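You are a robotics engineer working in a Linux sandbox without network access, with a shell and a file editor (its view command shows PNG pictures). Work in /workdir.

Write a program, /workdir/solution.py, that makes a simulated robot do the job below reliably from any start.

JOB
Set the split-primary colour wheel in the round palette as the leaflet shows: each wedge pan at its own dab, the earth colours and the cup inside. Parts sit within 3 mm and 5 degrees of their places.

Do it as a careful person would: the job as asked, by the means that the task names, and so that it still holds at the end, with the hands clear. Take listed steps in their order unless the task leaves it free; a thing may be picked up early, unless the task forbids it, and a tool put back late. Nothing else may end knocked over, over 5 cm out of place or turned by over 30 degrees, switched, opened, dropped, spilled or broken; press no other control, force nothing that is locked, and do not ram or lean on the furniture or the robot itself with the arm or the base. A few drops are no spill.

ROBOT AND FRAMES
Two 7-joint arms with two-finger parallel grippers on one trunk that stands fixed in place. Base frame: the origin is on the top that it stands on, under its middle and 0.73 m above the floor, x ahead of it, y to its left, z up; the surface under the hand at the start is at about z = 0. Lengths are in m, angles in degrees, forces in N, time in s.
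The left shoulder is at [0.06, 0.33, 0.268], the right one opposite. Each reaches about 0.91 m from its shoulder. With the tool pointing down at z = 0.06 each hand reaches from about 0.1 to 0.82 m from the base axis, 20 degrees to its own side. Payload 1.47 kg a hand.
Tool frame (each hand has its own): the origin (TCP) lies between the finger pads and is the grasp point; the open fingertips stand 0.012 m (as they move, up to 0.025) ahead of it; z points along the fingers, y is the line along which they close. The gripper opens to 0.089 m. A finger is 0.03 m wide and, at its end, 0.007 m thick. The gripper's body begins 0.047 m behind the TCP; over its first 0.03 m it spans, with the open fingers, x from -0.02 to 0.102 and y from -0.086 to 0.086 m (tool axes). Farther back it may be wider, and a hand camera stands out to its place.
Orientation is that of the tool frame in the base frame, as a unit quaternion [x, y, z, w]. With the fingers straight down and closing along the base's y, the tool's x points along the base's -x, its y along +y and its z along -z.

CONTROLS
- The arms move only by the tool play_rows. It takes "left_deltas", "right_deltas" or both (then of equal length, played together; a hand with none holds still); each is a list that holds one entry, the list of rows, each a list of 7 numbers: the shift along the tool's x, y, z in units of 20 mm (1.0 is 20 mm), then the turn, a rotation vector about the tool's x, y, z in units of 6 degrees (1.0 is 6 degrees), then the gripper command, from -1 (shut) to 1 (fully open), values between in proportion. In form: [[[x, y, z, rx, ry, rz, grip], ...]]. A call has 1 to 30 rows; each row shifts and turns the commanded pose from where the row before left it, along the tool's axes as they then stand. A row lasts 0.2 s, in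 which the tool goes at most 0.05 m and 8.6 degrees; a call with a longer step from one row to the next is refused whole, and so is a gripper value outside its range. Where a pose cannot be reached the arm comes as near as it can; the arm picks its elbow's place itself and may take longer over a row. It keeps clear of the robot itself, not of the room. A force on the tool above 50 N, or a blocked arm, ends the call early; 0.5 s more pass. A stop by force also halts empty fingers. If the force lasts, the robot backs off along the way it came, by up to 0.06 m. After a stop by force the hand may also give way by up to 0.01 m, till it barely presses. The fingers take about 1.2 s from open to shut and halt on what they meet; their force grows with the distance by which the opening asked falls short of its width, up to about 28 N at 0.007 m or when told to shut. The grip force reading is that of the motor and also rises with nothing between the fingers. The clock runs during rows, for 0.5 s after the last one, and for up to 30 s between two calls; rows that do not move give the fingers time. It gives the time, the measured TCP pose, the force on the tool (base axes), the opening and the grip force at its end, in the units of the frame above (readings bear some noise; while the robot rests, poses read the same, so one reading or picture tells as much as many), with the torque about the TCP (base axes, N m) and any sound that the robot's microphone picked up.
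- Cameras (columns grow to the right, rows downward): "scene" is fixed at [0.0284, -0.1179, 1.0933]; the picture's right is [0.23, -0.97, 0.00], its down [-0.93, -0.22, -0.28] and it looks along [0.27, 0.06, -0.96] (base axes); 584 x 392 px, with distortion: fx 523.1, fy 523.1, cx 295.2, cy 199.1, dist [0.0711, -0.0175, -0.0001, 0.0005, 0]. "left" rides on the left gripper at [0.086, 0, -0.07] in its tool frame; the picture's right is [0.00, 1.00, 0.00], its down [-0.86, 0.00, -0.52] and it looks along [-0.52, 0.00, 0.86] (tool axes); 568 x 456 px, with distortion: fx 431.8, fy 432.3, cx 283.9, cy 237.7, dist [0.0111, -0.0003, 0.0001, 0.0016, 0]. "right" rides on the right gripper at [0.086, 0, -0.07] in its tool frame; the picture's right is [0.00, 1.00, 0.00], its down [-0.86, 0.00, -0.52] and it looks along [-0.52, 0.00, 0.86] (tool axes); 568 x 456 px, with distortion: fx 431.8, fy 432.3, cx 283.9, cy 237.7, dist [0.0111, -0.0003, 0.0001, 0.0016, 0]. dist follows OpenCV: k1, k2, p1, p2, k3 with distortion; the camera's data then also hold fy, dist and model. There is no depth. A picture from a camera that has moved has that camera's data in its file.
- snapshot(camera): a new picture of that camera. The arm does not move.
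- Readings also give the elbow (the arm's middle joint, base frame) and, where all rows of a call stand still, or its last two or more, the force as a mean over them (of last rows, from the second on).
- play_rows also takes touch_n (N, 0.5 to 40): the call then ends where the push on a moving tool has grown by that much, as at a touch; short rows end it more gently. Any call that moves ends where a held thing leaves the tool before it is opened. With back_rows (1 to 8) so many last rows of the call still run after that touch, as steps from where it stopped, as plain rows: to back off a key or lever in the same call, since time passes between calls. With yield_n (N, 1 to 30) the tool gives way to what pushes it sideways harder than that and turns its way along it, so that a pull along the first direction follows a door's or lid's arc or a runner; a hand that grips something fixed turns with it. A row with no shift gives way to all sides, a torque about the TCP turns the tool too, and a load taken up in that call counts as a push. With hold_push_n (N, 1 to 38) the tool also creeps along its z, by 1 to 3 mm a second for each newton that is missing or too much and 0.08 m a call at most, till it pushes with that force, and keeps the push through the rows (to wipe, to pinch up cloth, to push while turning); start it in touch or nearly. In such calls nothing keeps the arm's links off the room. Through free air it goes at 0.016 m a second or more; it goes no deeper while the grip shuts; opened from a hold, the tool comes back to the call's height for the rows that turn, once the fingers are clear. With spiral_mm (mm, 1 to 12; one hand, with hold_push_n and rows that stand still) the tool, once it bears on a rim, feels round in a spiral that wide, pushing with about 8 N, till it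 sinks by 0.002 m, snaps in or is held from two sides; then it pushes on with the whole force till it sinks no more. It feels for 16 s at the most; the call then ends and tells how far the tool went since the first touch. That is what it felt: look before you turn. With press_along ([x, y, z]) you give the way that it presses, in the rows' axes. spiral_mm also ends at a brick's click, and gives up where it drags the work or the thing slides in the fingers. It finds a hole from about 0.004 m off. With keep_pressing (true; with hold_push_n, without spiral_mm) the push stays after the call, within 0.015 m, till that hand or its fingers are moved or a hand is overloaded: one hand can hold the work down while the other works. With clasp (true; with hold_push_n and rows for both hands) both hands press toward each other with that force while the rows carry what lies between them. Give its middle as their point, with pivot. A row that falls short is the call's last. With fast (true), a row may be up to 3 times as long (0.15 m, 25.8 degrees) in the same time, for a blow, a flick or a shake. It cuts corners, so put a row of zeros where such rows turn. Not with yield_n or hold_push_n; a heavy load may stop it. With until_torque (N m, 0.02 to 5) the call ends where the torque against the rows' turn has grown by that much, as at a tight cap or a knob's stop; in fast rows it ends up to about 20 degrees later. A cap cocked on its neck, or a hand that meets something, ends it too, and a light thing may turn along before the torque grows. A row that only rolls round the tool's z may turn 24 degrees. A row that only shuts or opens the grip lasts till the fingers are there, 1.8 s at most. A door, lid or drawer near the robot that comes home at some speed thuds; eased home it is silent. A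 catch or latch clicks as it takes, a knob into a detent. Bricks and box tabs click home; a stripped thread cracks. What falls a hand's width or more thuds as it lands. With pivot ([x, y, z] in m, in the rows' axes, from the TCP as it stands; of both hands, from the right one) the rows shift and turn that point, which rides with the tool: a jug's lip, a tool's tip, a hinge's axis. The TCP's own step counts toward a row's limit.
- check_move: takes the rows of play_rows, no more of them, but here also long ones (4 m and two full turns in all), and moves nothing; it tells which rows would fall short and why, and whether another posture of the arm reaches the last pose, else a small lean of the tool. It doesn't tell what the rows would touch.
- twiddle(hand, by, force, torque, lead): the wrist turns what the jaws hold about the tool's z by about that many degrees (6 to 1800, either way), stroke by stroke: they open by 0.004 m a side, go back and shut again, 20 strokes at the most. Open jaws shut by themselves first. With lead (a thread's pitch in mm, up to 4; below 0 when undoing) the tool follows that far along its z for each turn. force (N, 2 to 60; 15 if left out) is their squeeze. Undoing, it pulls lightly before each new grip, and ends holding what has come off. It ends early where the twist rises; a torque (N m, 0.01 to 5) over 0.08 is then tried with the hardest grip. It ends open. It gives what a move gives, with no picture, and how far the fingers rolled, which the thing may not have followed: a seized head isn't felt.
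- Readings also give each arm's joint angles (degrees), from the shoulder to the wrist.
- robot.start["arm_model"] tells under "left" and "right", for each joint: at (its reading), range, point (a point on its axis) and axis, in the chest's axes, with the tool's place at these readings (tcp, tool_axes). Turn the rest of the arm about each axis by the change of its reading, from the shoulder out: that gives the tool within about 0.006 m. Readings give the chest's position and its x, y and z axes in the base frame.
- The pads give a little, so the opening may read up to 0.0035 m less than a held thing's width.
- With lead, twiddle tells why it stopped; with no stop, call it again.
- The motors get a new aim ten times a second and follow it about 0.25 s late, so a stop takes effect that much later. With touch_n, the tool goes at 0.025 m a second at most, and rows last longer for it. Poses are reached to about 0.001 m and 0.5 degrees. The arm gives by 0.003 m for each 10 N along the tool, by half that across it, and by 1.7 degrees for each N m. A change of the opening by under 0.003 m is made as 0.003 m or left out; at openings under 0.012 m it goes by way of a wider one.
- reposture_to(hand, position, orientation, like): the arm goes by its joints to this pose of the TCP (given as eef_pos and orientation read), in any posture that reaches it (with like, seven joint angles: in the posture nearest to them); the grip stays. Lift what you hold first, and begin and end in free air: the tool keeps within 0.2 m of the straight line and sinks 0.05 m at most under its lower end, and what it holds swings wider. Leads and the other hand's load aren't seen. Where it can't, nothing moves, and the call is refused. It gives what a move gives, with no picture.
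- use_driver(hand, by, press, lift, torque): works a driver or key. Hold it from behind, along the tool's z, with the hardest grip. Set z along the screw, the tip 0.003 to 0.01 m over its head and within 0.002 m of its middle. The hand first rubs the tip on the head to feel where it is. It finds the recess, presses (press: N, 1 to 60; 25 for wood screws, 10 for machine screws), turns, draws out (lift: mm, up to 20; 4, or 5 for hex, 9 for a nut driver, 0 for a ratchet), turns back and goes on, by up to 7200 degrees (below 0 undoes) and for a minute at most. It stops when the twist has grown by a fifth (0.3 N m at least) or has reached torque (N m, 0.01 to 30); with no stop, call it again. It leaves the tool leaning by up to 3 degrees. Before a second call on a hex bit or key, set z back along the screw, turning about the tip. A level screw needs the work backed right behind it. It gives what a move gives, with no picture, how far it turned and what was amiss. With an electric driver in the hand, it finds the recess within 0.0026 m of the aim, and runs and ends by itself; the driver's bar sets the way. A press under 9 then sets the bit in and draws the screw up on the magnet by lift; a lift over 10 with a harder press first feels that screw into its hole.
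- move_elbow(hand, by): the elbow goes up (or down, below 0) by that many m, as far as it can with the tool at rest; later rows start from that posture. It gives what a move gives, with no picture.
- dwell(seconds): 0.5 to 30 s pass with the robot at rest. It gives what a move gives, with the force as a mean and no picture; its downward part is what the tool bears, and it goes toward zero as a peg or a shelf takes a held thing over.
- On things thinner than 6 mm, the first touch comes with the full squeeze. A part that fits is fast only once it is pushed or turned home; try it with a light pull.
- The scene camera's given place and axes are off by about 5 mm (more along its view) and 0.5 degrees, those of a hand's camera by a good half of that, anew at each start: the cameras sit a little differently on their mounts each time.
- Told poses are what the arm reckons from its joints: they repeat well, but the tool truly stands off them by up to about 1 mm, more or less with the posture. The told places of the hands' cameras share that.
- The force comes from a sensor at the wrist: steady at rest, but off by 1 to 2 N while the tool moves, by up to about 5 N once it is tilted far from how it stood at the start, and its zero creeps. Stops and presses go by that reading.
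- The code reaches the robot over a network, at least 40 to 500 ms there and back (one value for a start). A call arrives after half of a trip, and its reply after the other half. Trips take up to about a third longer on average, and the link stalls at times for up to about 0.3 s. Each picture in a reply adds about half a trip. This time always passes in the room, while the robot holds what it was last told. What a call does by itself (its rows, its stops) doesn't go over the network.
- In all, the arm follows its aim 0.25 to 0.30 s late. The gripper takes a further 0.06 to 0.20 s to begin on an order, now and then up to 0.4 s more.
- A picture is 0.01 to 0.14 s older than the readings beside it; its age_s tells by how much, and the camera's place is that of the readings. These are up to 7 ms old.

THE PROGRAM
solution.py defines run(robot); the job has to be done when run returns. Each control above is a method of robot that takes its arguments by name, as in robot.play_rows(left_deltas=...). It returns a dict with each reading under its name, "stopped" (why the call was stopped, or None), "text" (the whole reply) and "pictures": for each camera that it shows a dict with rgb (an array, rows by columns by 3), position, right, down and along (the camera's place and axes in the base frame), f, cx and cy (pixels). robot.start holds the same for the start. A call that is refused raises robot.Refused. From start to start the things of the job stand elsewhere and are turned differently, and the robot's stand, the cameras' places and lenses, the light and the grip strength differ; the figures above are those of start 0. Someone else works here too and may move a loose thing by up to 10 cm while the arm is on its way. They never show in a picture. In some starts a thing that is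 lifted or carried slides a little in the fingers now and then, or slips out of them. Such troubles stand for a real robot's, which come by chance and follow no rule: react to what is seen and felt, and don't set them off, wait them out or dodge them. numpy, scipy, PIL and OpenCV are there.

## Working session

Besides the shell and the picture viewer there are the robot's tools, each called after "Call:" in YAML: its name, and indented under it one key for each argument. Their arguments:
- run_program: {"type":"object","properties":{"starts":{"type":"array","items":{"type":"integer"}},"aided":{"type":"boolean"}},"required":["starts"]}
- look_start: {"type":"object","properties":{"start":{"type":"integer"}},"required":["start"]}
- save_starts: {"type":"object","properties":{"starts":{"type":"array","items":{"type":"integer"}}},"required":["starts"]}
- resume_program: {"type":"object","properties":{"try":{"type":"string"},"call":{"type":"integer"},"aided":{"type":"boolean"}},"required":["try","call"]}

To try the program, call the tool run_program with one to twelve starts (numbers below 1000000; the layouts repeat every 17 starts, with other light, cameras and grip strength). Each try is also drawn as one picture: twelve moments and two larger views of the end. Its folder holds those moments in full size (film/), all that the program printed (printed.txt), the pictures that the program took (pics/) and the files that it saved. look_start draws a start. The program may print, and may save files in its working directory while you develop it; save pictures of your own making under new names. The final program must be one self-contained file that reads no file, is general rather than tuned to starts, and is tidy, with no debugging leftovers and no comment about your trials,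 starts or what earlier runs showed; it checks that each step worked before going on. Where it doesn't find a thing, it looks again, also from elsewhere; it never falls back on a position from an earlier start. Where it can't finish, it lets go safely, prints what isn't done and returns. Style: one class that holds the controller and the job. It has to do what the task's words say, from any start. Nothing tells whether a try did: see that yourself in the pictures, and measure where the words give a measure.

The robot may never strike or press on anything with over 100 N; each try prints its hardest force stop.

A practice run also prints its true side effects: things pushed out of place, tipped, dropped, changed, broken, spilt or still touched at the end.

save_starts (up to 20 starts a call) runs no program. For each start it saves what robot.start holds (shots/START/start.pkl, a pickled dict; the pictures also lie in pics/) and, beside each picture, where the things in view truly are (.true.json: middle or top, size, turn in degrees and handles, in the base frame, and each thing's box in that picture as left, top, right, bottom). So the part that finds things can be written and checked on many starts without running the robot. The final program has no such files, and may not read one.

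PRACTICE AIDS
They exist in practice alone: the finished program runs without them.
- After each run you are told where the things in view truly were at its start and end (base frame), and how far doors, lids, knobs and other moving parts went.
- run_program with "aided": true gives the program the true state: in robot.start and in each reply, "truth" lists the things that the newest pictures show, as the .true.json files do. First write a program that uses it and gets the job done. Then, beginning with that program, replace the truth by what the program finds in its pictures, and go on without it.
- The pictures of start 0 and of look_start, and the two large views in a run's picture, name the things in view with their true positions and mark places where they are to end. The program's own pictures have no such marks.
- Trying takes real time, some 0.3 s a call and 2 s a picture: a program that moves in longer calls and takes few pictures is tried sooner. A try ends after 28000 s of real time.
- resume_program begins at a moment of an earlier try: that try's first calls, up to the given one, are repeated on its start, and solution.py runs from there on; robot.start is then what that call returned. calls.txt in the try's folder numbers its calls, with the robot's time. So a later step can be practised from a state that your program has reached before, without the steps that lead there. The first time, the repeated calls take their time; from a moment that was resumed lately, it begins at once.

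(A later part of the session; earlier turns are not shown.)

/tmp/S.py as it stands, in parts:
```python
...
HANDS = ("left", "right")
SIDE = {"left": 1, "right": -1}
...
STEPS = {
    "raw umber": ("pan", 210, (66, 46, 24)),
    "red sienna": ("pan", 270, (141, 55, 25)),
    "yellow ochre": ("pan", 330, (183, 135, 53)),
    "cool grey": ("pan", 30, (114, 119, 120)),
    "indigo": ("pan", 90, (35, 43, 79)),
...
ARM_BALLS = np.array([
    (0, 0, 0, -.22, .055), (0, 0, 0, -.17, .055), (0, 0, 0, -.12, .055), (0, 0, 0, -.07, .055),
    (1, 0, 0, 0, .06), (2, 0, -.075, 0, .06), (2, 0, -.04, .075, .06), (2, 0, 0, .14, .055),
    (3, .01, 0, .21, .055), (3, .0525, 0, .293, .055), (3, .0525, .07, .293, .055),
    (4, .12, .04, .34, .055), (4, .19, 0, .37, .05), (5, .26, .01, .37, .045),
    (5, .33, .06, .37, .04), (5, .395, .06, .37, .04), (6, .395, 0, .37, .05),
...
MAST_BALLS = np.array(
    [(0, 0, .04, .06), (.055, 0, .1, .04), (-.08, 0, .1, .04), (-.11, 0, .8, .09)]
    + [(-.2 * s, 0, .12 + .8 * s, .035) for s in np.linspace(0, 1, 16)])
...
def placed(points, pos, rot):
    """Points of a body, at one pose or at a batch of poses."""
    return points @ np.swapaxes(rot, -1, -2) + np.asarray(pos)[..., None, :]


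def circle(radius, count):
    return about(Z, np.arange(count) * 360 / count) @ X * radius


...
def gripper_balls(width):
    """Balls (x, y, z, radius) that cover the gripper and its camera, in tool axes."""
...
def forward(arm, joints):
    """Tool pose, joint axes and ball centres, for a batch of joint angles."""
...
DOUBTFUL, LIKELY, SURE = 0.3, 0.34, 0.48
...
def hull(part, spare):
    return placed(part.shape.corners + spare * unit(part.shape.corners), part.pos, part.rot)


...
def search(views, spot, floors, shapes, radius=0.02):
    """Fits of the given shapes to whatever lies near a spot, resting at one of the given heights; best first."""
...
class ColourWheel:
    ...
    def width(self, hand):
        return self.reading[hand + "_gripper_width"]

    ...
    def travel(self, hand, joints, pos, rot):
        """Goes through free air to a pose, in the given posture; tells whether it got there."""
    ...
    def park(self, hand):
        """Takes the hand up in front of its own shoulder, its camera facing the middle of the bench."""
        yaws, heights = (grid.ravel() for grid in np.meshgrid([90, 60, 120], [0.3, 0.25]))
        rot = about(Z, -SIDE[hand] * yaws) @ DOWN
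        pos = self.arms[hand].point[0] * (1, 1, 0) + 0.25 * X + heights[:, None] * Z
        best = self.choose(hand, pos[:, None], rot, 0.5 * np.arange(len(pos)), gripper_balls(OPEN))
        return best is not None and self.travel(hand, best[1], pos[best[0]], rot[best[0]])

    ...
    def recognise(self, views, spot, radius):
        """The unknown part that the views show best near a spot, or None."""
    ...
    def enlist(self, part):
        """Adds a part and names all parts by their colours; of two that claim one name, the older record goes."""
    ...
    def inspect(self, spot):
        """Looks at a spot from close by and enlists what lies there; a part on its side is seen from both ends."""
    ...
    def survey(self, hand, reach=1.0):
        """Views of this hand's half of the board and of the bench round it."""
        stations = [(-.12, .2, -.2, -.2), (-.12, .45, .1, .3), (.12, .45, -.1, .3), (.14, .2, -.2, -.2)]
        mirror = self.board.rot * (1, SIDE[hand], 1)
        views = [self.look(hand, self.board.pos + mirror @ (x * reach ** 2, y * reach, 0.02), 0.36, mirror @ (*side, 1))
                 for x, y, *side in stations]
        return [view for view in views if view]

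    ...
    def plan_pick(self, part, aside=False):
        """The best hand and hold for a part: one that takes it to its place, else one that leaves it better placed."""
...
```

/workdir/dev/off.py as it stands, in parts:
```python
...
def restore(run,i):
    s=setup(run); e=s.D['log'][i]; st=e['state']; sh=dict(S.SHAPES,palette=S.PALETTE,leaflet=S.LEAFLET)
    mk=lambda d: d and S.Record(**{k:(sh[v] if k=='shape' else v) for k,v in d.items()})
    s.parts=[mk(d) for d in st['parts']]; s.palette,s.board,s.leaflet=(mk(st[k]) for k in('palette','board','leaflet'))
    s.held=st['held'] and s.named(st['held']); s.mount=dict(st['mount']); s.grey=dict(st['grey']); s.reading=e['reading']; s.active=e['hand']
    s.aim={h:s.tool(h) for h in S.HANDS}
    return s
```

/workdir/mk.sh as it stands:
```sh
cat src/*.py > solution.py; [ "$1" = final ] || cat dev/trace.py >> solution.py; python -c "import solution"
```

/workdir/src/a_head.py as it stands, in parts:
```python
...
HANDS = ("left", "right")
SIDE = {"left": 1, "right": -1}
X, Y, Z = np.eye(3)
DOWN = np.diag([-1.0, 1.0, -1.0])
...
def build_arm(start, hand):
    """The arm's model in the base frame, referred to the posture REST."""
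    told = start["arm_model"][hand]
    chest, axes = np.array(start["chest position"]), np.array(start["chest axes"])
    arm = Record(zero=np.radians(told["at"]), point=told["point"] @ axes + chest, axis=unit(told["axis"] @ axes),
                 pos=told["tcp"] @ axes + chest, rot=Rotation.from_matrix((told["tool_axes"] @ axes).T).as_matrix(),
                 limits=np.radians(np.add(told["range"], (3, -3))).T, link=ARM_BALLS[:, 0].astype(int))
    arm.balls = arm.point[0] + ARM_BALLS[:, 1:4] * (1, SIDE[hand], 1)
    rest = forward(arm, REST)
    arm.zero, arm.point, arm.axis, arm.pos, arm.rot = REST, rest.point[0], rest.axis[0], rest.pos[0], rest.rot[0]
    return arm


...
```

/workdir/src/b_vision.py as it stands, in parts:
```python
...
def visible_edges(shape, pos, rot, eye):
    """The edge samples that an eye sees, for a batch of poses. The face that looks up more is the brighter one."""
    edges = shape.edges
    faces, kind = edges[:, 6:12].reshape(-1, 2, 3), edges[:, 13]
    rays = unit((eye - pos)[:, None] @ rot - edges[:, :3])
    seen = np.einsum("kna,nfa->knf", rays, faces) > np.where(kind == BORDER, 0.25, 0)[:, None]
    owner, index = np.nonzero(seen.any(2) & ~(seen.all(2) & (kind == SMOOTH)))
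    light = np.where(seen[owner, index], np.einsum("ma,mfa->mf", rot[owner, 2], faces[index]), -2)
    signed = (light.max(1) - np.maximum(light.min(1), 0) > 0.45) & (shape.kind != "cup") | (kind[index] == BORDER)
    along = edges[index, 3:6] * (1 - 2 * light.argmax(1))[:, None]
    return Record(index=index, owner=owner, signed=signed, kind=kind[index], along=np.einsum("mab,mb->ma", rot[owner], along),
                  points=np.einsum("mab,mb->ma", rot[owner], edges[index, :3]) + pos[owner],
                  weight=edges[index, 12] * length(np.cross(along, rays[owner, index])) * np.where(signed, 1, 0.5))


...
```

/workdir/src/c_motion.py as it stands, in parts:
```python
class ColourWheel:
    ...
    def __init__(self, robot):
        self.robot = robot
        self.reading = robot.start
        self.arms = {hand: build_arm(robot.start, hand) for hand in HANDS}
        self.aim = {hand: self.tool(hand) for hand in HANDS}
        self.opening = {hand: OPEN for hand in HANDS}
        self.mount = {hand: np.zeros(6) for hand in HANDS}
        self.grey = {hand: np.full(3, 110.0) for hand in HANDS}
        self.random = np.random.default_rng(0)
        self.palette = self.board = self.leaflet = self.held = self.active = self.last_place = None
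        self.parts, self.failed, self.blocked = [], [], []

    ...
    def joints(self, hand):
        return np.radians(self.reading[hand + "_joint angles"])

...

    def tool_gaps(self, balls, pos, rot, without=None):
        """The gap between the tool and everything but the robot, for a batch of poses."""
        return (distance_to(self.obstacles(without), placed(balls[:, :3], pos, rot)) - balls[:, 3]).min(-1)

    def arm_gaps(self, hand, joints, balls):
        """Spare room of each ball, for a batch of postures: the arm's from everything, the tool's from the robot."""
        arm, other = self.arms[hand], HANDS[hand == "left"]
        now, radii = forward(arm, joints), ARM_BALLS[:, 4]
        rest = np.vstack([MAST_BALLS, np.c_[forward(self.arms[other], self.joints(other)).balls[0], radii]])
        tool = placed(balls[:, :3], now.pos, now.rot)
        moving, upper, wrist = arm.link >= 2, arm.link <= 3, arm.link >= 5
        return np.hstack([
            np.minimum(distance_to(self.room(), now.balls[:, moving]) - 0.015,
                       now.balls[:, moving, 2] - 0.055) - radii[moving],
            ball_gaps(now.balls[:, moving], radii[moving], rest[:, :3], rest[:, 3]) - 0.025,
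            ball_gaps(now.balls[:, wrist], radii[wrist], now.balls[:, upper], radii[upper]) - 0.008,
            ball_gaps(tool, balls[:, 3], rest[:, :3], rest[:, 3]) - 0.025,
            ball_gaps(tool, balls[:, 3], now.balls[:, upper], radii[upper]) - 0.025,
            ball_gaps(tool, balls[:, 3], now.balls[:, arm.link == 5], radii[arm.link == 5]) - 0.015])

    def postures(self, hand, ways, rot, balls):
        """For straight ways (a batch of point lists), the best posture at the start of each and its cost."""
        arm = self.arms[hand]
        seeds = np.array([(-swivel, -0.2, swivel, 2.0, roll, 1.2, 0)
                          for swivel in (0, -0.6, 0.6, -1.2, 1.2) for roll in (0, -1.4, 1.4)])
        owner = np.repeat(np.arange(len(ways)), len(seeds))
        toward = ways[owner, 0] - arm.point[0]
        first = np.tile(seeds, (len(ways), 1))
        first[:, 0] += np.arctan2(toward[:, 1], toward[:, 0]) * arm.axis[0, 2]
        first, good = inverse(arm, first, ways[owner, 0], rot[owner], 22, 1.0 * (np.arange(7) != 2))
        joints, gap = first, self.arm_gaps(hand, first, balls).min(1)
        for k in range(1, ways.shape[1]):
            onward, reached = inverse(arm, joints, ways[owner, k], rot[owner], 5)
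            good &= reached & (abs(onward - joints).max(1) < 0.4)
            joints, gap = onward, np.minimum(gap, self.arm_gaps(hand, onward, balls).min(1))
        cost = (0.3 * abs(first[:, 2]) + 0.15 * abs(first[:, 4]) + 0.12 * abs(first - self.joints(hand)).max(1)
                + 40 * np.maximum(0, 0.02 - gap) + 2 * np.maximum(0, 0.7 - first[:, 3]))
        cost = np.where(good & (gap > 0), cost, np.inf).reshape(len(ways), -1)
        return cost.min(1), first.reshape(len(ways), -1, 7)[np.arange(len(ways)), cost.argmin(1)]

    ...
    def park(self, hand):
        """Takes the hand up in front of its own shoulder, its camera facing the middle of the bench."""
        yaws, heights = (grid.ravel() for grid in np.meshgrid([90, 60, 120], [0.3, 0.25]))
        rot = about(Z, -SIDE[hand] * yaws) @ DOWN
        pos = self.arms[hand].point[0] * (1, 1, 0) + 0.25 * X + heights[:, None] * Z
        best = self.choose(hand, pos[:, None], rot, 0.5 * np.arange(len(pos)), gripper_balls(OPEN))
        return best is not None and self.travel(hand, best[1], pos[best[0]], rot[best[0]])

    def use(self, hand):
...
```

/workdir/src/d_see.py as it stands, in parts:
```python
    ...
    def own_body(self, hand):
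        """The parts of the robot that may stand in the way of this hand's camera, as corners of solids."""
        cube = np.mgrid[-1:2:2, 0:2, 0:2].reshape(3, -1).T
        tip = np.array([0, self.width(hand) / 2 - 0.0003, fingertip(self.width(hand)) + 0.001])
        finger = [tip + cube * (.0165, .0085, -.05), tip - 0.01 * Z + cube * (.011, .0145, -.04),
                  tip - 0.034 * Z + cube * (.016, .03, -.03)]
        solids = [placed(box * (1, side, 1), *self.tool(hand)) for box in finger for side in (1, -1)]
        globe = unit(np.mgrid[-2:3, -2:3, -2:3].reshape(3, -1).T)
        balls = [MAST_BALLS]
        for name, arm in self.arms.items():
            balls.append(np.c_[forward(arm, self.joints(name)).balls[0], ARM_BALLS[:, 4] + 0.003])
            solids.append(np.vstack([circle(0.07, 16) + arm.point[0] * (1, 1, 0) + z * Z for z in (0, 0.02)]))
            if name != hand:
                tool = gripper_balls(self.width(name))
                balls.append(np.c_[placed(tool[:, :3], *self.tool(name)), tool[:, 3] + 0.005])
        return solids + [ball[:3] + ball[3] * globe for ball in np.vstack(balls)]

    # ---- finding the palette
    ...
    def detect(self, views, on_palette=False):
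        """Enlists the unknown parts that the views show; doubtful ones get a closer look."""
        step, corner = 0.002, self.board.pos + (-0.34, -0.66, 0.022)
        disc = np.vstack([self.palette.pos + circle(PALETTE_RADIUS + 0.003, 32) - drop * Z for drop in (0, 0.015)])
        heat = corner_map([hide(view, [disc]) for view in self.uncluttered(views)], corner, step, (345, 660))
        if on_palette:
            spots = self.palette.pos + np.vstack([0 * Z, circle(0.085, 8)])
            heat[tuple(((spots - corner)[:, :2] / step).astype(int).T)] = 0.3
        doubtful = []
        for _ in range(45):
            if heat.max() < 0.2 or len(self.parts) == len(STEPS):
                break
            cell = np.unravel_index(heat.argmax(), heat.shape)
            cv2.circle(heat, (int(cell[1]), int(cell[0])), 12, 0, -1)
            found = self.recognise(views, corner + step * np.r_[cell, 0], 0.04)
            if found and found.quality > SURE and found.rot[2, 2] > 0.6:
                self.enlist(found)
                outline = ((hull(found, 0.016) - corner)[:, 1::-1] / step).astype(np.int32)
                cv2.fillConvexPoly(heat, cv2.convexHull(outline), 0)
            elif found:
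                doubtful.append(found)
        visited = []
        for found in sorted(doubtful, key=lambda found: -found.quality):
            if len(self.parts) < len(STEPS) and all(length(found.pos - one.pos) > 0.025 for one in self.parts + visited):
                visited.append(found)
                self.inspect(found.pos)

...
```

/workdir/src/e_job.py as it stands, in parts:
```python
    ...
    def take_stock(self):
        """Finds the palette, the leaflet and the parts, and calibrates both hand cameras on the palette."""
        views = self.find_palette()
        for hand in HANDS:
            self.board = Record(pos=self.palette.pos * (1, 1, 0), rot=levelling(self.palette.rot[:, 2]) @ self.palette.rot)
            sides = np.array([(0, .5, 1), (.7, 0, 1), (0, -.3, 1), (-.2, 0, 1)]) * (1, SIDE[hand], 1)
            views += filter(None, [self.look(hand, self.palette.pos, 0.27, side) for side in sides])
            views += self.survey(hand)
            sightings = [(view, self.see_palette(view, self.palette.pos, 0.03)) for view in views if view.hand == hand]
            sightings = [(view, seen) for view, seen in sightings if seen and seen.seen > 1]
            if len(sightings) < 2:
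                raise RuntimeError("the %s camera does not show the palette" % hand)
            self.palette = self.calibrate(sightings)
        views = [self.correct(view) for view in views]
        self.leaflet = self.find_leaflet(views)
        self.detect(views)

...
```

View /workdir/v/a.png

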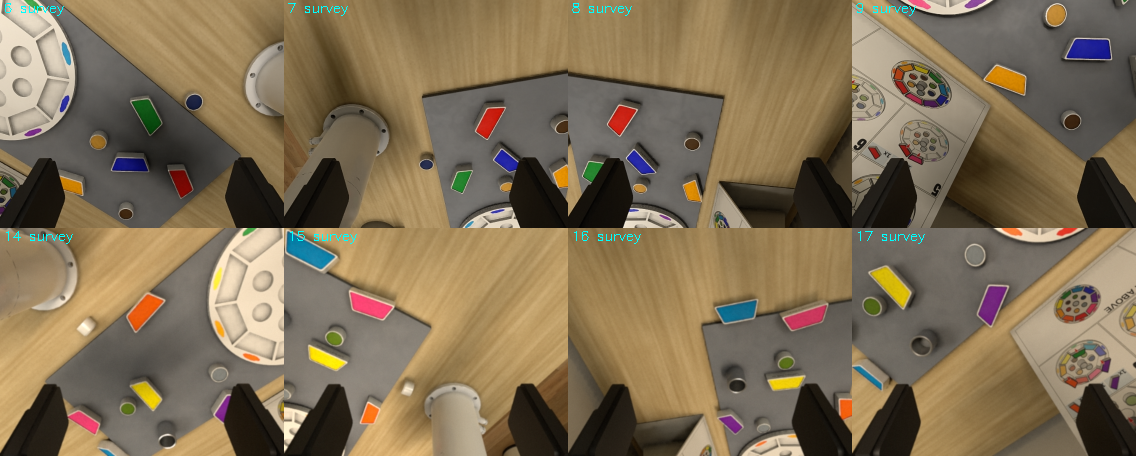

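View /workdir/runs/009_start0/film.png

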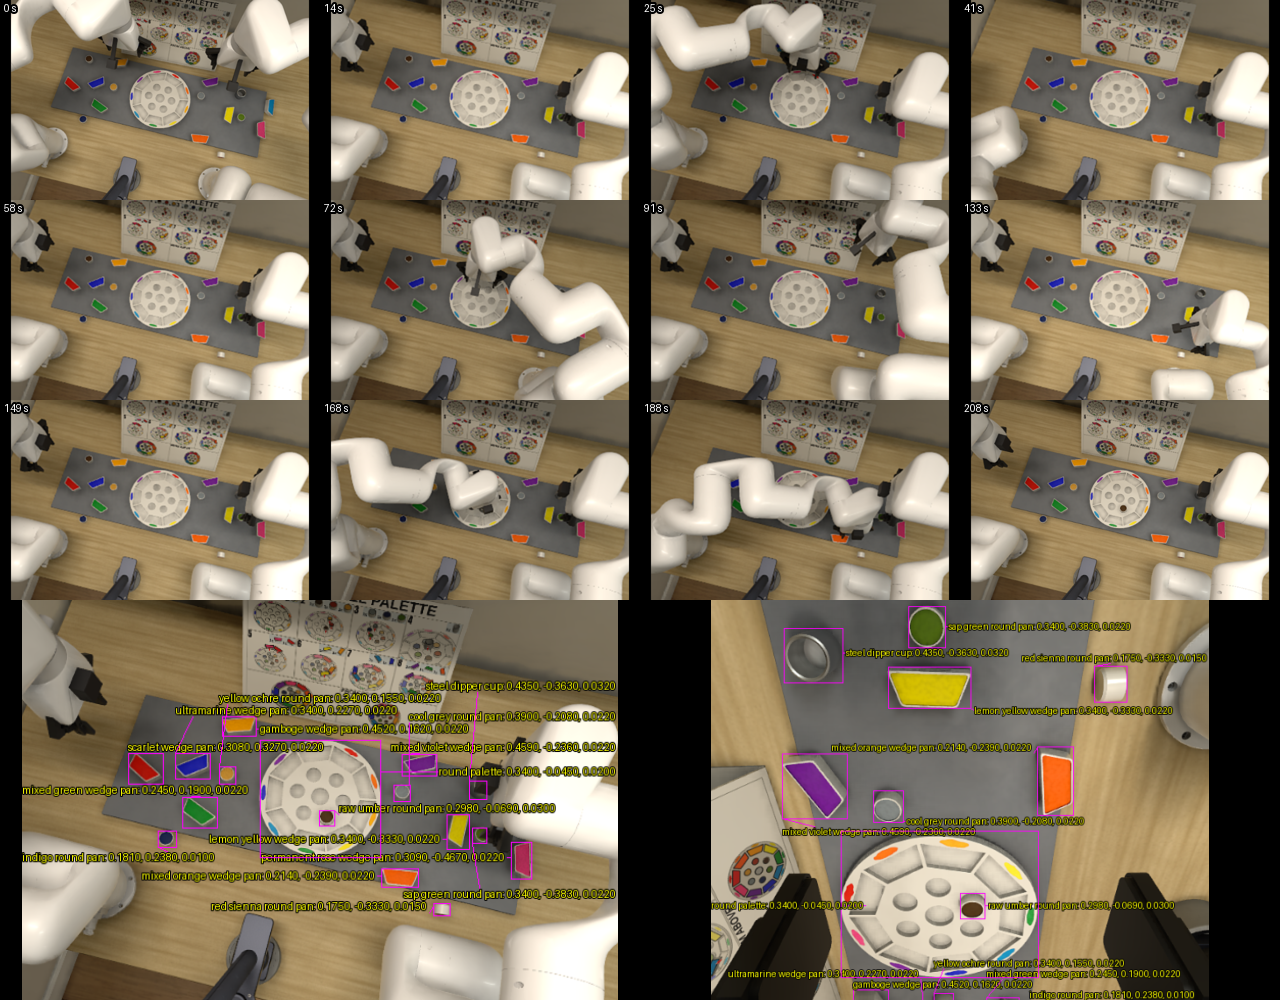

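```bash
cd /workdir && cat > dev/ed.py <<'E'
import glob
def sub(a,b,files=None):
    hit=[f for f in files or sorted(glob.glob('/workdir/src/*.py')) if a in open(f).read()]
    assert len(hit)==1 and open(hit[0]).read().count(a)==1,(hit,a)
    t=open(hit[0]).read().replace(a,b); open(hit[0],'w').write(t)
def func(name,text):
    import re
    for f in sorted(glob.glob('/workdir/src/*.py')):
        t=open(f).read(); m=re.search(r'^( *)def %s\(.*\n(?:(?:\1 .*)?\n)*?(?=\n*(?:\Z|\1?\S))'%name,t,re.M)
        if m: open(f,'w').write(t[:m.start()]+text.strip('\n')+'\n'+t[m.end():]); return
    raise KeyError(name)
E
python - <<'E'
from dev.ed import *
sub('''        seeds = np.array([(-swivel, -0.2, swivel, 2.0, roll, 1.2, 0)
                          for swivel in (0, -0.6, 0.6, -1.2, 1.2) for roll in (0, -1.4, 1.4)])''',
'''        seeds = np.array([(-swivel, -0.2, swivel, 2.0, *wrist, 0) for swivel in (0, -0.6, 0.6, -1.2, 1.2, -1.7, 1.7)
                          for wrist in ((0, 1.2), (-1.4, 1.2), (1.4, 1.2), (-2.7, -0.9), (2.7, -0.9))])''')
sub('np.add(told["range"], (3, -3))','np.add(told["range"], (2, -2))')
sub("np.c_[forward(self.arms[other], self.joints(other)).balls[0], radii]])","np.c_[forward(self.arms[other], self.joints(other)).balls[0], radii + 0.02]])")
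sub('''        """Takes the hand up in front of its own shoulder, its camera facing the middle of the bench."""''','''        """Takes the hand up over its own end of the bench, its camera facing the middle."""''')
sub('''+ 0.25 * X + heights[:, None] * Z
''','''+ 0.25 * X + heights[:, None] * Z
        if self.board:
            pos[:, 1] = self.board.pos[1] + SIDE[hand] * 0.51
''')
sub('''Record(index=index, owner=owner,''','''Record(owner=owner,''')
sub('''        for _ in range(45):
            if heat.max() < 0.2 or len(self.parts) == len(STEPS):
                break
            cell = np.unravel_index(heat.argmax(), heat.shape)
            cv2.circle(heat, (int(cell[1]), int(cell[0])), 12, 0, -1)
            found = self.recognise(views, corner + step * np.r_[cell, 0], 0.04)
            if found and found.quality > SURE and found.rot[2, 2] > 0.6:
                self.enlist(found)
                outline = ((hull(found, 0.016) - corner)[:, 1::-1] / step).astype(np.int32)
''','''        for _ in range(45):
            if heat.max() < 0.2 or len(self.parts) == len(STEPS):
                break
            cell = np.unravel_index(heat.argmax(), heat.shape)
            cv2.circle(heat, (int(cell[1]), int(cell[0])), 12, 0, -1)
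            found = self.recognise(views, corner + step * np.r_[cell, 0], 0.04)
            if found and found.quality > SURE:
                self.enlist(found) if found.rot[2, 2] > 0.6 else self.inspect(found.pos)
                outline = ((hull(found, 0.016) - corner)[:, 1::-1] / step).astype(np.int32)
''')
E
grep -n "other" src/c_motion.py
```

```text
61:        arm, other = self.arms[hand], HANDS[hand == "left"]
63:        rest = np.vstack([MAST_BALLS, np.c_[forward(self.arms[other], self.joints(other)).balls[0], radii + 0.02]])
```

```bash
cd /workdir && python - <<'E'
from dev.ed import *
sub('''        arm, other = self.arms[hand], HANDS[hand == "left"]
        now, radii = forward(arm, joints), ARM_BALLS[:, 4]
        rest = np.vstack([MAST_BALLS, np.c_[forward(self.arms[other], self.joints(other)).balls[0], radii + 0.02]])
''','''        arm, other = self.arms[hand], self.limb(HANDS[hand == "left"])
        now, radii = forward(arm, joints), ARM_BALLS[:, 4]
        rest = np.vstack([MAST_BALLS, other[other[:, 3] > 0.005] + (0, 0, 0, 0.015)])
''')
sub('''    def tool_gaps(self''','''    def limb(self, hand):
        """Balls that cover an arm and then its gripper, as they stand."""
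        tool = gripper_balls(self.width(hand))
        return np.vstack([np.c_[forward(self.arms[hand], self.joints(hand)).balls[0], ARM_BALLS[:, 4]],
                          np.c_[placed(tool[:, :3], *self.tool(hand)), tool[:, 3]]])

    def tool_gaps(self''')
sub('''        balls = [MAST_BALLS]
        for name, arm in self.arms.items():
            balls.append(np.c_[forward(arm, self.joints(name)).balls[0], ARM_BALLS[:, 4] + 0.003])
            solids.append(np.vstack([circle(0.07, 16) + arm.point[0] * (1, 1, 0) + z * Z for z in (0, 0.02)]))
            if name != hand:
                tool = gripper_balls(self.width(name))
                balls.append(np.c_[placed(tool[:, :3], *self.tool(name)), tool[:, 3] + 0.005])
        return solids + [ball[:3] + ball[3] * globe for ball in np.vstack(balls)]
''','''        balls = np.vstack([MAST_BALLS, self.limb(hand)[:len(ARM_BALLS)], self.limb(HANDS[hand == "left"])])
        flange = np.vstack([circle(0.07, 16), circle(0.07, 16) + 0.02 * Z])
        return (solids + [ball[:3] + (ball[3] + 0.004) * globe for ball in balls]
                + [flange + arm.point[0] * (1, 1, 0) for arm in self.arms.values()])
''')
sub('''                self.enlist(found) if found.rot[2, 2] > 0.6 else self.inspect(found.pos)
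''','''                if found.rot[2, 2] > 0.6:
                    self.enlist(found)
                else:
                    self.inspect(found.pos)
''')
E
cat > t5.py <<'E'
from dev.off import *
s=restore('009_start0',25)
for p in s.parts:
    t=time.time(); r=s.plan_pick(p); print(p.name,r and (r.hand,r.hold.final,round(r.cost,1),np.degrees(r.joints).round(),r.rot[:,2].round(2),r.hold.up.round(2)),round(time.time()-t,1))
E
python t5.py; sh mk.sh
```

```text
red sienna ('right', False, np.float64(14.2), array([  32.,   30.,  -34.,  135., -171.,  -68.,  -18.]), array([-0.74, -0.06, -0.67]), array([0.  , 0.26, 0.97])) 0.7
mixed green ('left', True, np.float64(1.9), array([ 37., -40.,   0., 172.,   0.,  48., 104.]), array([-0.01,  0.  , -1.  ]), array([0., 0., 1.])) 0.1
sap green ('right', False, np.float64(11.8), array([ -2., -19.,   0., 158., -16.,  49., 129.]), array([-0.12, -0.21, -0.97]), array([0., 0., 1.])) 2.2
cool grey ('left', False, np.float64(11.7), array([54., 37.,  0., 87., 15., 55., 91.]), array([-0.15, -0.15, -0.98]), array([0., 0., 1.])) 1.9
scarlet ('left', True, np.float64(1.7), array([  0., -37.,   0., 171.,   1.,  45.,  62.]), array([ 0.02, -0.01, -1.  ]), array([0., 0., 1.])) 0.2
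gamboge ('left', True, np.float64(1.9), array([ 23.,   1.,   0., 138.,  -1.,  39., 133.]), array([ 0.03, -0.  , -1.  ]), array([0., 0., 1.])) 0.1
mixed orange ('left', False, np.float64(12.5), array([ 78.,  19.,   0., 127.,  34.,   5., 143.]), array([ 0.06, -0.5 , -0.86]), array([0., 0., 1.])) 0.9
ultramarine ('left', True, np.float64(1.9), array([ 20., -22.,   0., 161.,   0.,  41., -32.]), array([ 0., -0., -1.]), array([0., 0., 1.])) 0.1
steel cup ('right', False, np.float64(11.5), array([ -5.,  -8.,   0., 148.,   0.,  38., 131.]), array([ 0.03,  0.  , -1.  ]), array([0., 0., 1.])) 2.7
mixed violet ('right', False, np.float64(12.8), array([ 18.,  -3.,   0., 145., -24.,  35., 101.]), array([ 0.16, -0.19, -0.97]), array([0., 0., 1.])) 0.8
permanent rose ('right', False, np.float64(12.0), array([-34., -33.,   0., 172.,  21.,  32., 120.]), array([ 0.25,  0.06, -0.97]), array([0., 0., 1.])) 1.5
raw umber ('left', True, np.float64(2.4), array([ 59.,   9.,   0., 127.,  -0.,  44.,  89.]), array([-0.,  0., -1.]), array([0., 0., 1.])) 0.8
yellow ochre ('left', True, np.float64(1.7), array([ 32., -15.,   0., 154.,  -1.,  41., 108.]), array([-0.  ,  0.01, -1.  ]), array([0., 0., 1.])) 0.9
phthalo blue ('right', False, np.float64(13.3), array([-19.,  -6.,   0., 147., -24.,  36.,  89.]), array([ 0.01, -0.26, -0.97]), array([0., 0., 1.])) 0.6
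indigo ('left', True, np.float64(3.2), array([  84.,  -28.,  -34.,  161.,  159.,  -44., -112.]), array([-0.01, -0.01, -1.  ]), array([0., 0., 1.])) 0.9
lemon yellow ('right', False, np.float64(13.0), array([ -1., -26.,   0., 165.,   1.,  41.,   0.]), array([ 0.01,  0.01, -1.  ]), array([0., 0., 1.])) 0.9
```

```bash
cd /workdir && python - <<'E'
from dev.ed import *
sub('''        arm, other = self.arms[hand], self.limb(HANDS[hand == "left"])
''','''        arm, other = self.arms[hand], OTHER[hand]
        other = self.parked[other] if other == self.active else self.limb(other)
''')
sub('self.limb(HANDS[hand == "left"])','self.limb(OTHER[hand])')
sub('''SIDE = {"left": 1, "right": -1}
''','''SIDE, OTHER = {"left": 1, "right": -1}, {"left": "right", "right": "left"}
''')
sub('''        self.opening = {hand''','''        self.parked = {hand: self.limb(hand) for hand in HANDS}
        self.opening = {hand''')
sub('''        return best is not None and self.travel(hand, best[1], pos[best[0]], rot[best[0]])
''','''        if best:
            self.travel(hand, best[1], pos[best[0]], rot[best[0]])
        self.parked[hand] = self.limb(hand)
''')
sub('''            views += self.survey(hand)
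            sightings''','''            views += self.survey(hand)
            self.park(hand)
            sightings''')
E
sh mk.sh
```

```text
(no output)
```

Call:
run_program:
  starts: [0]
  aided: true

```text
start 0: the program ran to its end; ended at 1155 s after 760 calls; force stops 0; side effects: none; picture: runs/010_start0/film.png
truly, at the start (base frame, m): scarlet wedge pan middle [0.308, 0.327, 0.022], turned -118.0 degrees; mixed orange wedge pan middle [0.214, -0.239, 0.022], turned -82.0 degrees; gamboge wedge pan middle [0.452, 0.162, 0.022], turned -71.0 degrees; lemon yellow wedge pan middle [0.34, -0.333, 0.022], turned 178.0 degrees; mixed green wedge pan middle [0.245, 0.19, 0.022], turned -112.0 degrees; phthalo blue wedge pan middle [0.416, -0.49, 0.015], turned -179.0 degrees; ultramarine wedge pan middle [0.34, 0.227, 0.022], turned -52.0 degrees; mixed violet wedge pan middle [0.459, -0.236, 0.022], turned -63.0 degrees; permanent rose wedge pan middle [0.309, -0.467, 0.022], turned -171.0 degrees; yellow ochre round pan middle [0.34, 0.155, 0.022], turned -90.0 degrees; red sienna round pan middle [0.175, -0.333, 0.015], turned 95.0 degrees; raw umber round pan middle [0.437, 0.293, 0.022], turned 67.0 degrees; sap green round pan middle [0.34, -0.383, 0.022], turned -111.0 degrees; indigo round pan middle [0.181, 0.238, 0.01], turned -116.0 degrees; cool grey round pan middle [0.39, -0.208, 0.022], turned 148.0 degrees; steel dipper cup middle [0.435, -0.363, 0.032], turned -90.0 degrees
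truly, at the end (base frame, m): scarlet wedge pan middle [0.429, -0.077, 0.03], turned -110.0 degrees; mixed orange wedge pan middle [0.453, -0.328, 0.022], turned -40.0 degrees; gamboge wedge pan middle [0.324, -0.138, 0.03], turned 170.0 degrees; lemon yellow wedge pan middle [0.268, -0.106, 0.03], turned 130.0 degrees; mixed green wedge pan middle [0.246, -0.045, 0.03], turned 90.0 degrees; phthalo blue wedge pan middle [0.268, 0.017, 0.03], turned 50.0 degrees; ultramarine wedge pan middle [0.324, 0.048, 0.03], turned 10.0 degrees; mixed violet wedge pan middle [0.387, 0.038, 0.03], turned -30.0 degrees; permanent rose wedge pan middle [0.429, -0.013, 0.03], turned -70.0 degrees; yellow ochre round pan middle [0.383, -0.069, 0.03], turned -89.0 degrees; red sienna round pan middle [0.341, -0.093, 0.03], turned 152.0 degrees; raw umber round pan middle [0.298, -0.069, 0.03], turned 68.0 degrees; sap green round pan middle [0.299, -0.021, 0.03], turned -80.0 degrees; indigo round pan middle [0.34, 0.004, 0.03], turned 179.0 degrees; cool grey round pan middle [0.382, -0.021, 0.03], turned -167.0 degrees; steel dipper cup middle [0.34, -0.044, 0.04], turned 1.0 degrees
Stopped: there is no free spot for the mixed orange
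Not done: mixed orange
 194 #26 REFUSED reposture_to it found no way there; nothing moved
 194 #26 REFUSED reposture_to it found no way there; nothing moved
 194 #26 REFUSED reposture_to it found no way there; nothing moved
 194 #26 NO TRAVEL right [ 69.  20.   0. 113.  24.  70.  36.]
 194 #26 REFUSED reposture_to it found no way there; nothing moved
 194 #26 REFUSED reposture_to it found no way there; nothing moved
 194 #26 REFUSED reposture_to it found no way there; nothing moved
 194 #26 NO TRAVEL right [-47.  12.   0. 123.  -3.  75.  -5.]
 253 #30   lower set_down short 3.3 [-0.2  0.2  1. ]
 435 #49 REFUSED reposture_to it found no way there; nothing moved
 437 #49 REFUSED reposture_to it found no way there; nothing moved
 439 #49 REFUSED reposture_to it found no way there; nothing moved
 439 #49 NO TRAVEL left [ 49.   3.   0. 135.   0.  42.   4.]
 555 #61 forget steel cup confirm
pics 120 cpu 78
```

```bash
cd /workdir && grep -v '  rec\|enlist\|  pal True' runs/010_start0/trace.txt | cut -c1-150 | sed 's/reposture_to it found no way there; nothing moved//' | tail -n +4
```

```text
 128 #22 PLAN raw umber 1.2 left final True cost 2.0 w 0.030 open 0.046 tooltilt 1 up [0. 0. 1.] cpu 1.0
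 152 #23   track raw umber True q0.84 moved [-0.1  0.2 -0.4] tilt 0.8
 164 #24   inhand q0.54 [-0.1 -0.   0. ] [ 0.  -1.1  0. ] 0.0297
 174 #25   track raw umber True q0.60 moved [0.5 1.2 0.9] tilt 0.8 off [0.5 0.7 1. ]
 174 #25 PLAN red sienna 93.6 right final False cost 14.2 w 0.030 open 0.046 tooltilt 49 up [0.  0.3 1. ] cpu 0.6
 185 #26   track red sienna True q0.67 moved [ 0.3 -0.3 -1.2] tilt 91.8
 194 #26   spot (array([143.2, 109.4,  32.3]), 30.0, array([ 69.,  20.,   0., 113.,  24.,  70.,  36.]))
 194 #26 REFUSED 
 194 #26 REFUSED 
 194 #26 REFUSED 
 194 #26 NO TRAVEL right [ 69.  20.   0. 113.  24.  70.  36.]
 194 #26   spot (array([ 291.7, -593.6,   32.3]), 30.0, array([-47.,  12.,   0., 123.,  -3.,  75.,  -5.]))
 194 #26 REFUSED 
 194 #26 REFUSED 
 194 #26 REFUSED 
 194 #26 NO TRAVEL right [-47.  12.   0. 123.  -3.  75.  -5.]
 194 #26   spot (array([ 411.7, -623.5,   32.3]), 30.0, array([-40.,  30.,   0.,  96.,   0.,  84.,   0.]))
 212 #26 forget red sienna set_down
 225 #29 PLAN red sienna 179.9 right final False cost 22.1 w 0.030 open 0.046 tooltilt 30 up [-0.5  0.9 -0. ] cpu 2.2
 233 #30   track red sienna True q0.51 moved [-0.7 -1.5  0.9] tilt 172.0
 242 #30   spot (array([ 424. , -614.9,   28.8]), 60.0, array([-25.,  54.,   0.,  68., -24., 114., 157.]))
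 253 #30   lower set_down short 3.3 [-0.2  0.2  1. ]
 256 #30 forget red sienna set_down
 283 #35 PLAN red sienna 91.4 right final False cost 12.3 w 0.030 open 0.046 tooltilt 31 up [0. 0. 1.] cpu 0.7
 290 #36   track red sienna True q0.49 moved [ 0.5 -0.2 -0.6] tilt 93.2
 299 #36   spot (array([ 419.1, -614.9,   29. ]), 60.0, array([-25.,  53.,   0.,  70., -24., 113., 157.]))
 311 #36 forget red sienna set_down
 330 #39 PLAN red sienna 0.5 right final True cost 1.8 w 0.030 open 0.046 tooltilt 0 up [0. 0. 1.] cpu 1.3
 335 #40   track red sienna True q0.80 moved [ 0.3  0.7 -0.6] tilt 0.8
 348 #41   inhand q0.54 [-0.1  0.2  0.1] [ 0.  -0.5  0. ] 0.03
 358 #42   track red sienna True q0.57 moved [-0.1 -0.2 -0.4] tilt 0.4 off [ 0.1 -0.  -0.7]
 358 #42 PLAN yellow ochre 0.9 right final True cost 1.9 w 0.030 open 0.046 tooltilt 1 up [0. 0. 1.] cpu 1.0
 364 #43   track yellow ochre True q0.82 moved [-0.8 -0.3 -0.4] tilt 0.4
 376 #44   inhand q0.56 [-0.2  0.2  0. ] [-0.  0.  0.] 0.0297
 386 #45   track yellow ochre True q0.58 moved [0.2 0.1 0.4] tilt 0.4 off [ 0.3  0.3 -0. ]
 386 #45 PLAN cool grey 2.6 right final True cost 1.7 w 0.030 open 0.046 tooltilt 3 up [0. 0. 1.] cpu 0.9
 391 #46   track cool grey True q0.81 moved [-0.4 -0.7 -0.4] tilt 0.2
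 403 #47   inhand q0.45 [-0.2  0.1 -0.4] [ 0.  -0.5  0. ] 0.03
 414 #48   track cool grey True q0.70 moved [-1.  -0.6 -0.2] tilt 0.5 off [-0.3 -0.   0.2]
 414 #48 PLAN indigo 1.0 left final True cost 3.4 w 0.030 open 0.046 tooltilt 1 up [0. 0. 1.] cpu 0.9
 426 #49   track indigo True q0.74 moved [0.6 0.3 1.2] tilt 0.1
 435 #49 REFUSED 
 437 #49 REFUSED 
 439 #49 REFUSED 
 439 #49 NO TRAVEL left [ 49.   3.   0. 135.   0.  42.   4.]
 439 #49   spot (array([430.6, 315.2,  47.2]), 0.0, array([  2.,  -7.,   0., 147.,   0.,  40.,  22.]))
 454 #49 forget indigo set_down
 468 #52 PLAN indigo 0.7 left final True cost 1.8 w 0.030 open 0.046 tooltilt 1 up [0. 0. 1.] cpu 0.7
 474 #53   track indigo True q0.86 moved [ 0.3 -0.2  0.2] tilt 0.6
 485 #54   inhand q0.64 [-0.4 -0.3  0. ] [-0.  -0.8 -0. ] 0.03
 495 #55   track indigo True q0.73 moved [ 0.1 -0.3  0.4] tilt 0.6 off [-0.  -0.2  0.3]
 495 #55 PLAN sap green 0.9 right final True cost 1.9 w 0.030 open 0.046 tooltilt 1 up [0. 0. 1.] cpu 1.7
 504 #56   track sap green True q0.85 moved [-0.3  0.4 -0.6] tilt 0.8
 516 #57   inhand q0.46 [ 0.2  0.  -0.4] [-0.  -1.7 -0. ] 0.0297
 526 #58   track sap green True q0.55 moved [1.  0.1 0.2] tilt 0.9 off [1.2 0.2 0.7]
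 526 #58 PLAN steel cup 1.0 right final True cost 1.7 w 0.036 open 0.052 tooltilt 1 up [0. 0. 1.] cpu 1.5
 532 #59   track steel cup True q0.64 moved [-0.8  1.5 -0.8] tilt 3.2
 545 #60   inhand q0.73 [-0.   0.1  0.3] [ 0.   0.2 -0. ] 0.0357
 555 #61   track steel cup True q0.61 moved [0.9 0.7 4. ] tilt 3.3 off [0.7 0.7 3.9]
 555 #61 forget steel cup confirm
 570 #64 PLAN permanent rose 1.6 right final True cost 2.1 w 0.031 open 0.047 tooltilt 2 up [0. 0. 1.] cpu 0.2
 576 #65   track permanent rose True q0.86 moved [ 0.7 -0.7  0.3] tilt 0.2
 589 #66   inhand q0.62 [ 0.5 -0.4  0.5] [-0.  -0.1 -0.2] 0.0309
 600 #67   track permanent rose True q0.65 moved [-0.3 -0.2 -0.5] tilt 0.3 off [-0.1 -0.2 -0.8]
 600 #67 PLAN scarlet 1.1 left final True cost 2.2 w 0.031 open 0.047 tooltilt 1 up [0. 0. 1.] cpu 0.1
 607 #68   track scarlet True q0.88 moved [-0.1  0.  -0.7] tilt 0.4
 619 #69   inhand q0.66 [-0.4  0.5  0.8] [ 0.  -0.2  0.2] 0.0309
 630 #70   track scarlet True q0.68 moved [-0.   0.4 -0.7] tilt 0.9 off [ 0.2  0.2 -0.5]
 630 #70 PLAN lemon yellow 1.0 right final True cost 2.1 w 0.031 open 0.047 tooltilt 1 up [0. 0. 1.] cpu 0.2
 637 #71   track lemon yellow True q0.85 moved [-0.3  0.   0.2] tilt 0.3
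 649 #72   inhand q0.47 [-0.1 -0.3  0.1] [ 0.  -0.1 -0. ] 0.0309
 660 #73   track lemon yellow True q0.59 moved [-0.  -0.6 -0.6] tilt 1.5 off [ 0.2 -0.  -0.2]
 660 #73 PLAN gamboge 1.2 left final True cost 2.3 w 0.031 open 0.047 tooltilt 1 up [0. 0. 1.] cpu 0.2
 667 #74   track gamboge True q0.86 moved [-0.1  0.1 -0.2] tilt 0.3
 680 #75   inhand q0.58 [-0.2  0.2  1. ] [ 0.  -1.   0.1] 0.0309
 689 #76   track gamboge True q0.67 moved [ 0.  -0.  -0.1] tilt 1.8 off [ 0. -0. -0.]
 689 #76 PLAN phthalo blue 30.0 right final True cost 4.7 w 0.031 open 0.040 tooltilt 30 up [0. 0. 1.] cpu 0.2
 698 #77   track phthalo blue True q0.85 moved [ 0.5  0.  -0.2] tilt 28.3
 712 #78   inhand q0.61 [-0.6  0.4  0.5] [ 0.1 -0.4 -0.2] 0.0309
 720 #78   lower seat short 3.7 [-0.4 -0.7  0.4]
 726 #79   track phthalo blue True q0.68 moved [ 0.1  0.7 -0.9] tilt 0.1 off [-0.1  0.2 -0.9]
 726 #79 PLAN ultramarine 0.1 left final True cost 2.3 w 0.031 open 0.047 tooltilt 0 up [0. 0. 1.] cpu 0.2
 735 #80   track ultramarine True q0.89 moved [-0.  -0.1 -0.2] tilt 0.4
 747 #81   inhand q0.50 [-0.4  0.1  0.8] [ 0.  -0.6 -0.1] 0.0309
 757 #82   track ultramarine True q0.70 moved [-1.   0.1 -0. ] tilt 4.4 off [-0.8  0.1 -0.2]
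 757 #82 forget ultramarine confirm
 771 #85 PLAN mixed violet 2.2 right final True cost 2.1 w 0.031 open 0.047 tooltilt 2 up [0. 0. 1.] cpu 0.2
 780 #86   track mixed violet True q0.86 moved [-0.3 -0.1 -0.8] tilt 0.5
 793 #87   inhand q0.65 [-0.3 -0.   0.5] [-0.  -0.2 -0.2] 0.0309
 801 #87   lower seat short 6.4 [-0.1  0.   1.3]
 804 #88   inhand q0.63 [ 0.1 -0.2  0.1] [-0.  0.  0.] 0.0309
 811 #88   lower seat short 6.4 [0.1 0.  1.2]
 814 #89   inhand q0.62 [-0.  -0.   0.2] [-0.   0.1  0. ] 0.0309
 821 #89   lower seat short 6.1 [0.  0.2 1.2]
 824 #90   inhand q0.60 [-0.1  0.1  0. ] [-0.  -0.1  0.1] 0.0309
 831 #90   lower seat short 5.9 [ 0.1 -0.2  1.3]
 834 #91   inhand q0.63 [-0.2 -0.  -0.2] [-0.   0.1  0.1] 0.0309
 842 #91   lower seat short 6.2 [ 0.  -0.3  1.4]
 843 #91   spot (array([ 401.9, -226. ,   47.6]), 0.09999999999999432, array([ 17., -10.,   0., 150.,  -0.,  40.,  57.]))
 854 #91 forget mixed violet set_down
 870 #94 PLAN mixed violet 0.4 right final True cost 1.7 w 0.031 open 0.047 tooltilt 0 up [0. 0. 1.] cpu 0.2
 874 #95   track mixed violet True q0.88 moved [-0.3  0.2 -0.9] tilt 0.1
 885 #96   inhand q0.64 [-0.2 -0.1  0.8] [-0.  -0.1 -0.2] 0.0309
 892 #96   lower seat short 6.2 [ 0.  -0.4  1.1]
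 895 #97   inhand q0.62 [-0.2 -0.2 -0.1] [-0.   0.1 -0. ] 0.0309
 904 #97   lower seat short 6.1 [ 0.  -0.1  1.2]
 907 #98   inhand q0.62 [-0.1  0.2  0.5] [ 0. -0.  0.] 0.0309
 914 #98   lower seat short 5.8 [-0.2  0.   1.2]
 917 #99   inhand q0.62 [-0.1  0.   0.1] [-0. -0. -0.] 0.0309
 924 #99   lower seat short 5.8 [0.  0.  1.3]
 927 #100   inhand q0.62 [-0.1  0.1 -0.2] [-0.  -0.1 -0. ] 0.0309
 934 #100   lower seat short 5.6 [0.1 0.1 0.9]
 936 #100   spot (array([ 401.5, -225.4,   48. ]), 0.19999999999998863, array([ 17., -10.,   0., 150.,  -0.,  40.,  57.]))
 945 #100 forget mixed violet set_down
 961 #103 PLAN mixed violet 0.0 right final True cost 1.7 w 0.031 open 0.047 tooltilt 0 up [0. 0. 1.] cpu 0.2
 965 #104   track mixed violet True q0.88 moved [-0.1  0.4 -0.4] tilt 0.2
 977 #105   inhand q0.62 [ 0.  -0.   0.2] [ 0.   0.1 -0.2] 0.0309
 986 #105   lower seat short 6.5 [-0.3  0.   1.2]
 988 #106   inhand q0.64 [-0.6 -0.   0.2] [-0.  -0.2 -0. ] 0.0309
 995 #106   lower seat short 6.3 [-0.2  0.1  1.4]
 998 #107   inhand q0.61 [ 0.1 -0.1  0.4] [-0.  0.  0.] 0.0309
1006 #107   lower seat short 5.8 [ 0.  -0.1  1.4]
1008 #108   inhand q0.62 [-0.1 -0.3 -0.1] [-0.   0.1 -0. ] 0.0309
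1016 #108   lower seat short 6.0 [ 0.  -0.1  1.2]
1018 #109   inhand q0.62 [0.1 0.3 0.1] [-0.  -0.2 -0. ] 0.0309
1027 #109   lower seat short 5.9 [0.4 0.1 1.3]
1029 #109   spot (array([ 401. , -225.2,   47.8]), 0.09999999999999432, array([ 17., -10.,   0., 150.,  -0.,  40.,  57.]))
1039 #109 forget mixed violet set_down
1052 #112 PLAN mixed violet 0.7 right final True cost 1.9 w 0.031 open 0.047 tooltilt 1 up [0. 0. 1.] cpu 0.2
1058 #113   track mixed violet True q0.85 moved [-0.1 -0.2 -0.5] tilt 0.4
1069 #114   inhand q0.56 [-0.8  0.1  0.4] [-0.   0.1 -0. ] 0.0309
1080 #115   track mixed violet True q0.78 moved [-0.9 -0.1 -0.1] tilt 1.3 off [ 0.  -0.1 -0.2]
1080 #115 PLAN mixed green 0.5 left final True cost 1.9 w 0.031 open 0.047 tooltilt 0 up [0. 0. 1.] cpu 0.2
1089 #116   track mixed green True q0.89 moved [0.4 0.1 0.3] tilt 0.4
1102 #117   inhand q0.81 [-0.7 -0.1  1.2] [ 0.  -1.1  0.1] 0.0309
1112 #118   track mixed green True q0.80 moved [-0.  -0.8 -0.5] tilt 0.6 off [ 0.5 -0.6 -0.2]
1112 #118 PLAN mixed orange 0.7 right final True cost 2.7 w 0.031 open 0.047 tooltilt 1 up [0. 0. 1.] cpu 0.2
1122 #119   track mixed orange True q0.83 moved [-0.5 -0.8  0. ] tilt 0.5
1132 #119 REFUSED 
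1132 #119 REFUSED 
1133 #119 REFUSED 
1133 #119 NO TRAVEL right [ 32.  -5.   0. 144.   0.  40.   2.]
1133 #119   spot (array([ 401.4, -224.6,   46.6]), 0.0, array([ 17., -10.,   0., 150.,   0.,  40., 157.]))
1133 #119 REFUSED 
1135 #119 REFUSED 
1135 #119 REFUSED 
1135 #119 NO TRAVEL right [ 17. -10.   0. 150.   0.  40. 157.]
1135 #119   spot (array([ 401.6, -344.7,   46.6]), 0.0, array([ -3., -13.,   0., 153.,   0.,  40., 158.]))
1135 #119 REFUSED 
1137 #119 REFUSED 
1138 #119 REFUSED 
1138 #119 NO TRAVEL right [ -3. -13.   0. 153.   0.  40. 158.]
1138 #119   spot (array([ 401.8, -524.9,   34.6]), 0.0, array([-30.,  -3.,   0., 143.,   0.,  40., 150.]))
1138 #119 REFUSED 
1140 #119 REFUSED 
1140 #119 REFUSED 
1140 #119 NO TRAVEL right [-30.  -3.   0. 143.   0.  40. 150.]
1140 #119   spot (array([ 281.9, -585. ,   34.6]), 0.0, array([-49., -14.,   0., 154.,   0.,  40., 131.]))
1140 #119 REFUSED 
1140 #119 REFUSED 
1140 #119 REFUSED 
1140 #119 NO TRAVEL right [-49. -14.   0. 154.   0.  40. 131.]
1148 #119   lower finish short 26.0 [0.3 0.2 0.7]
```

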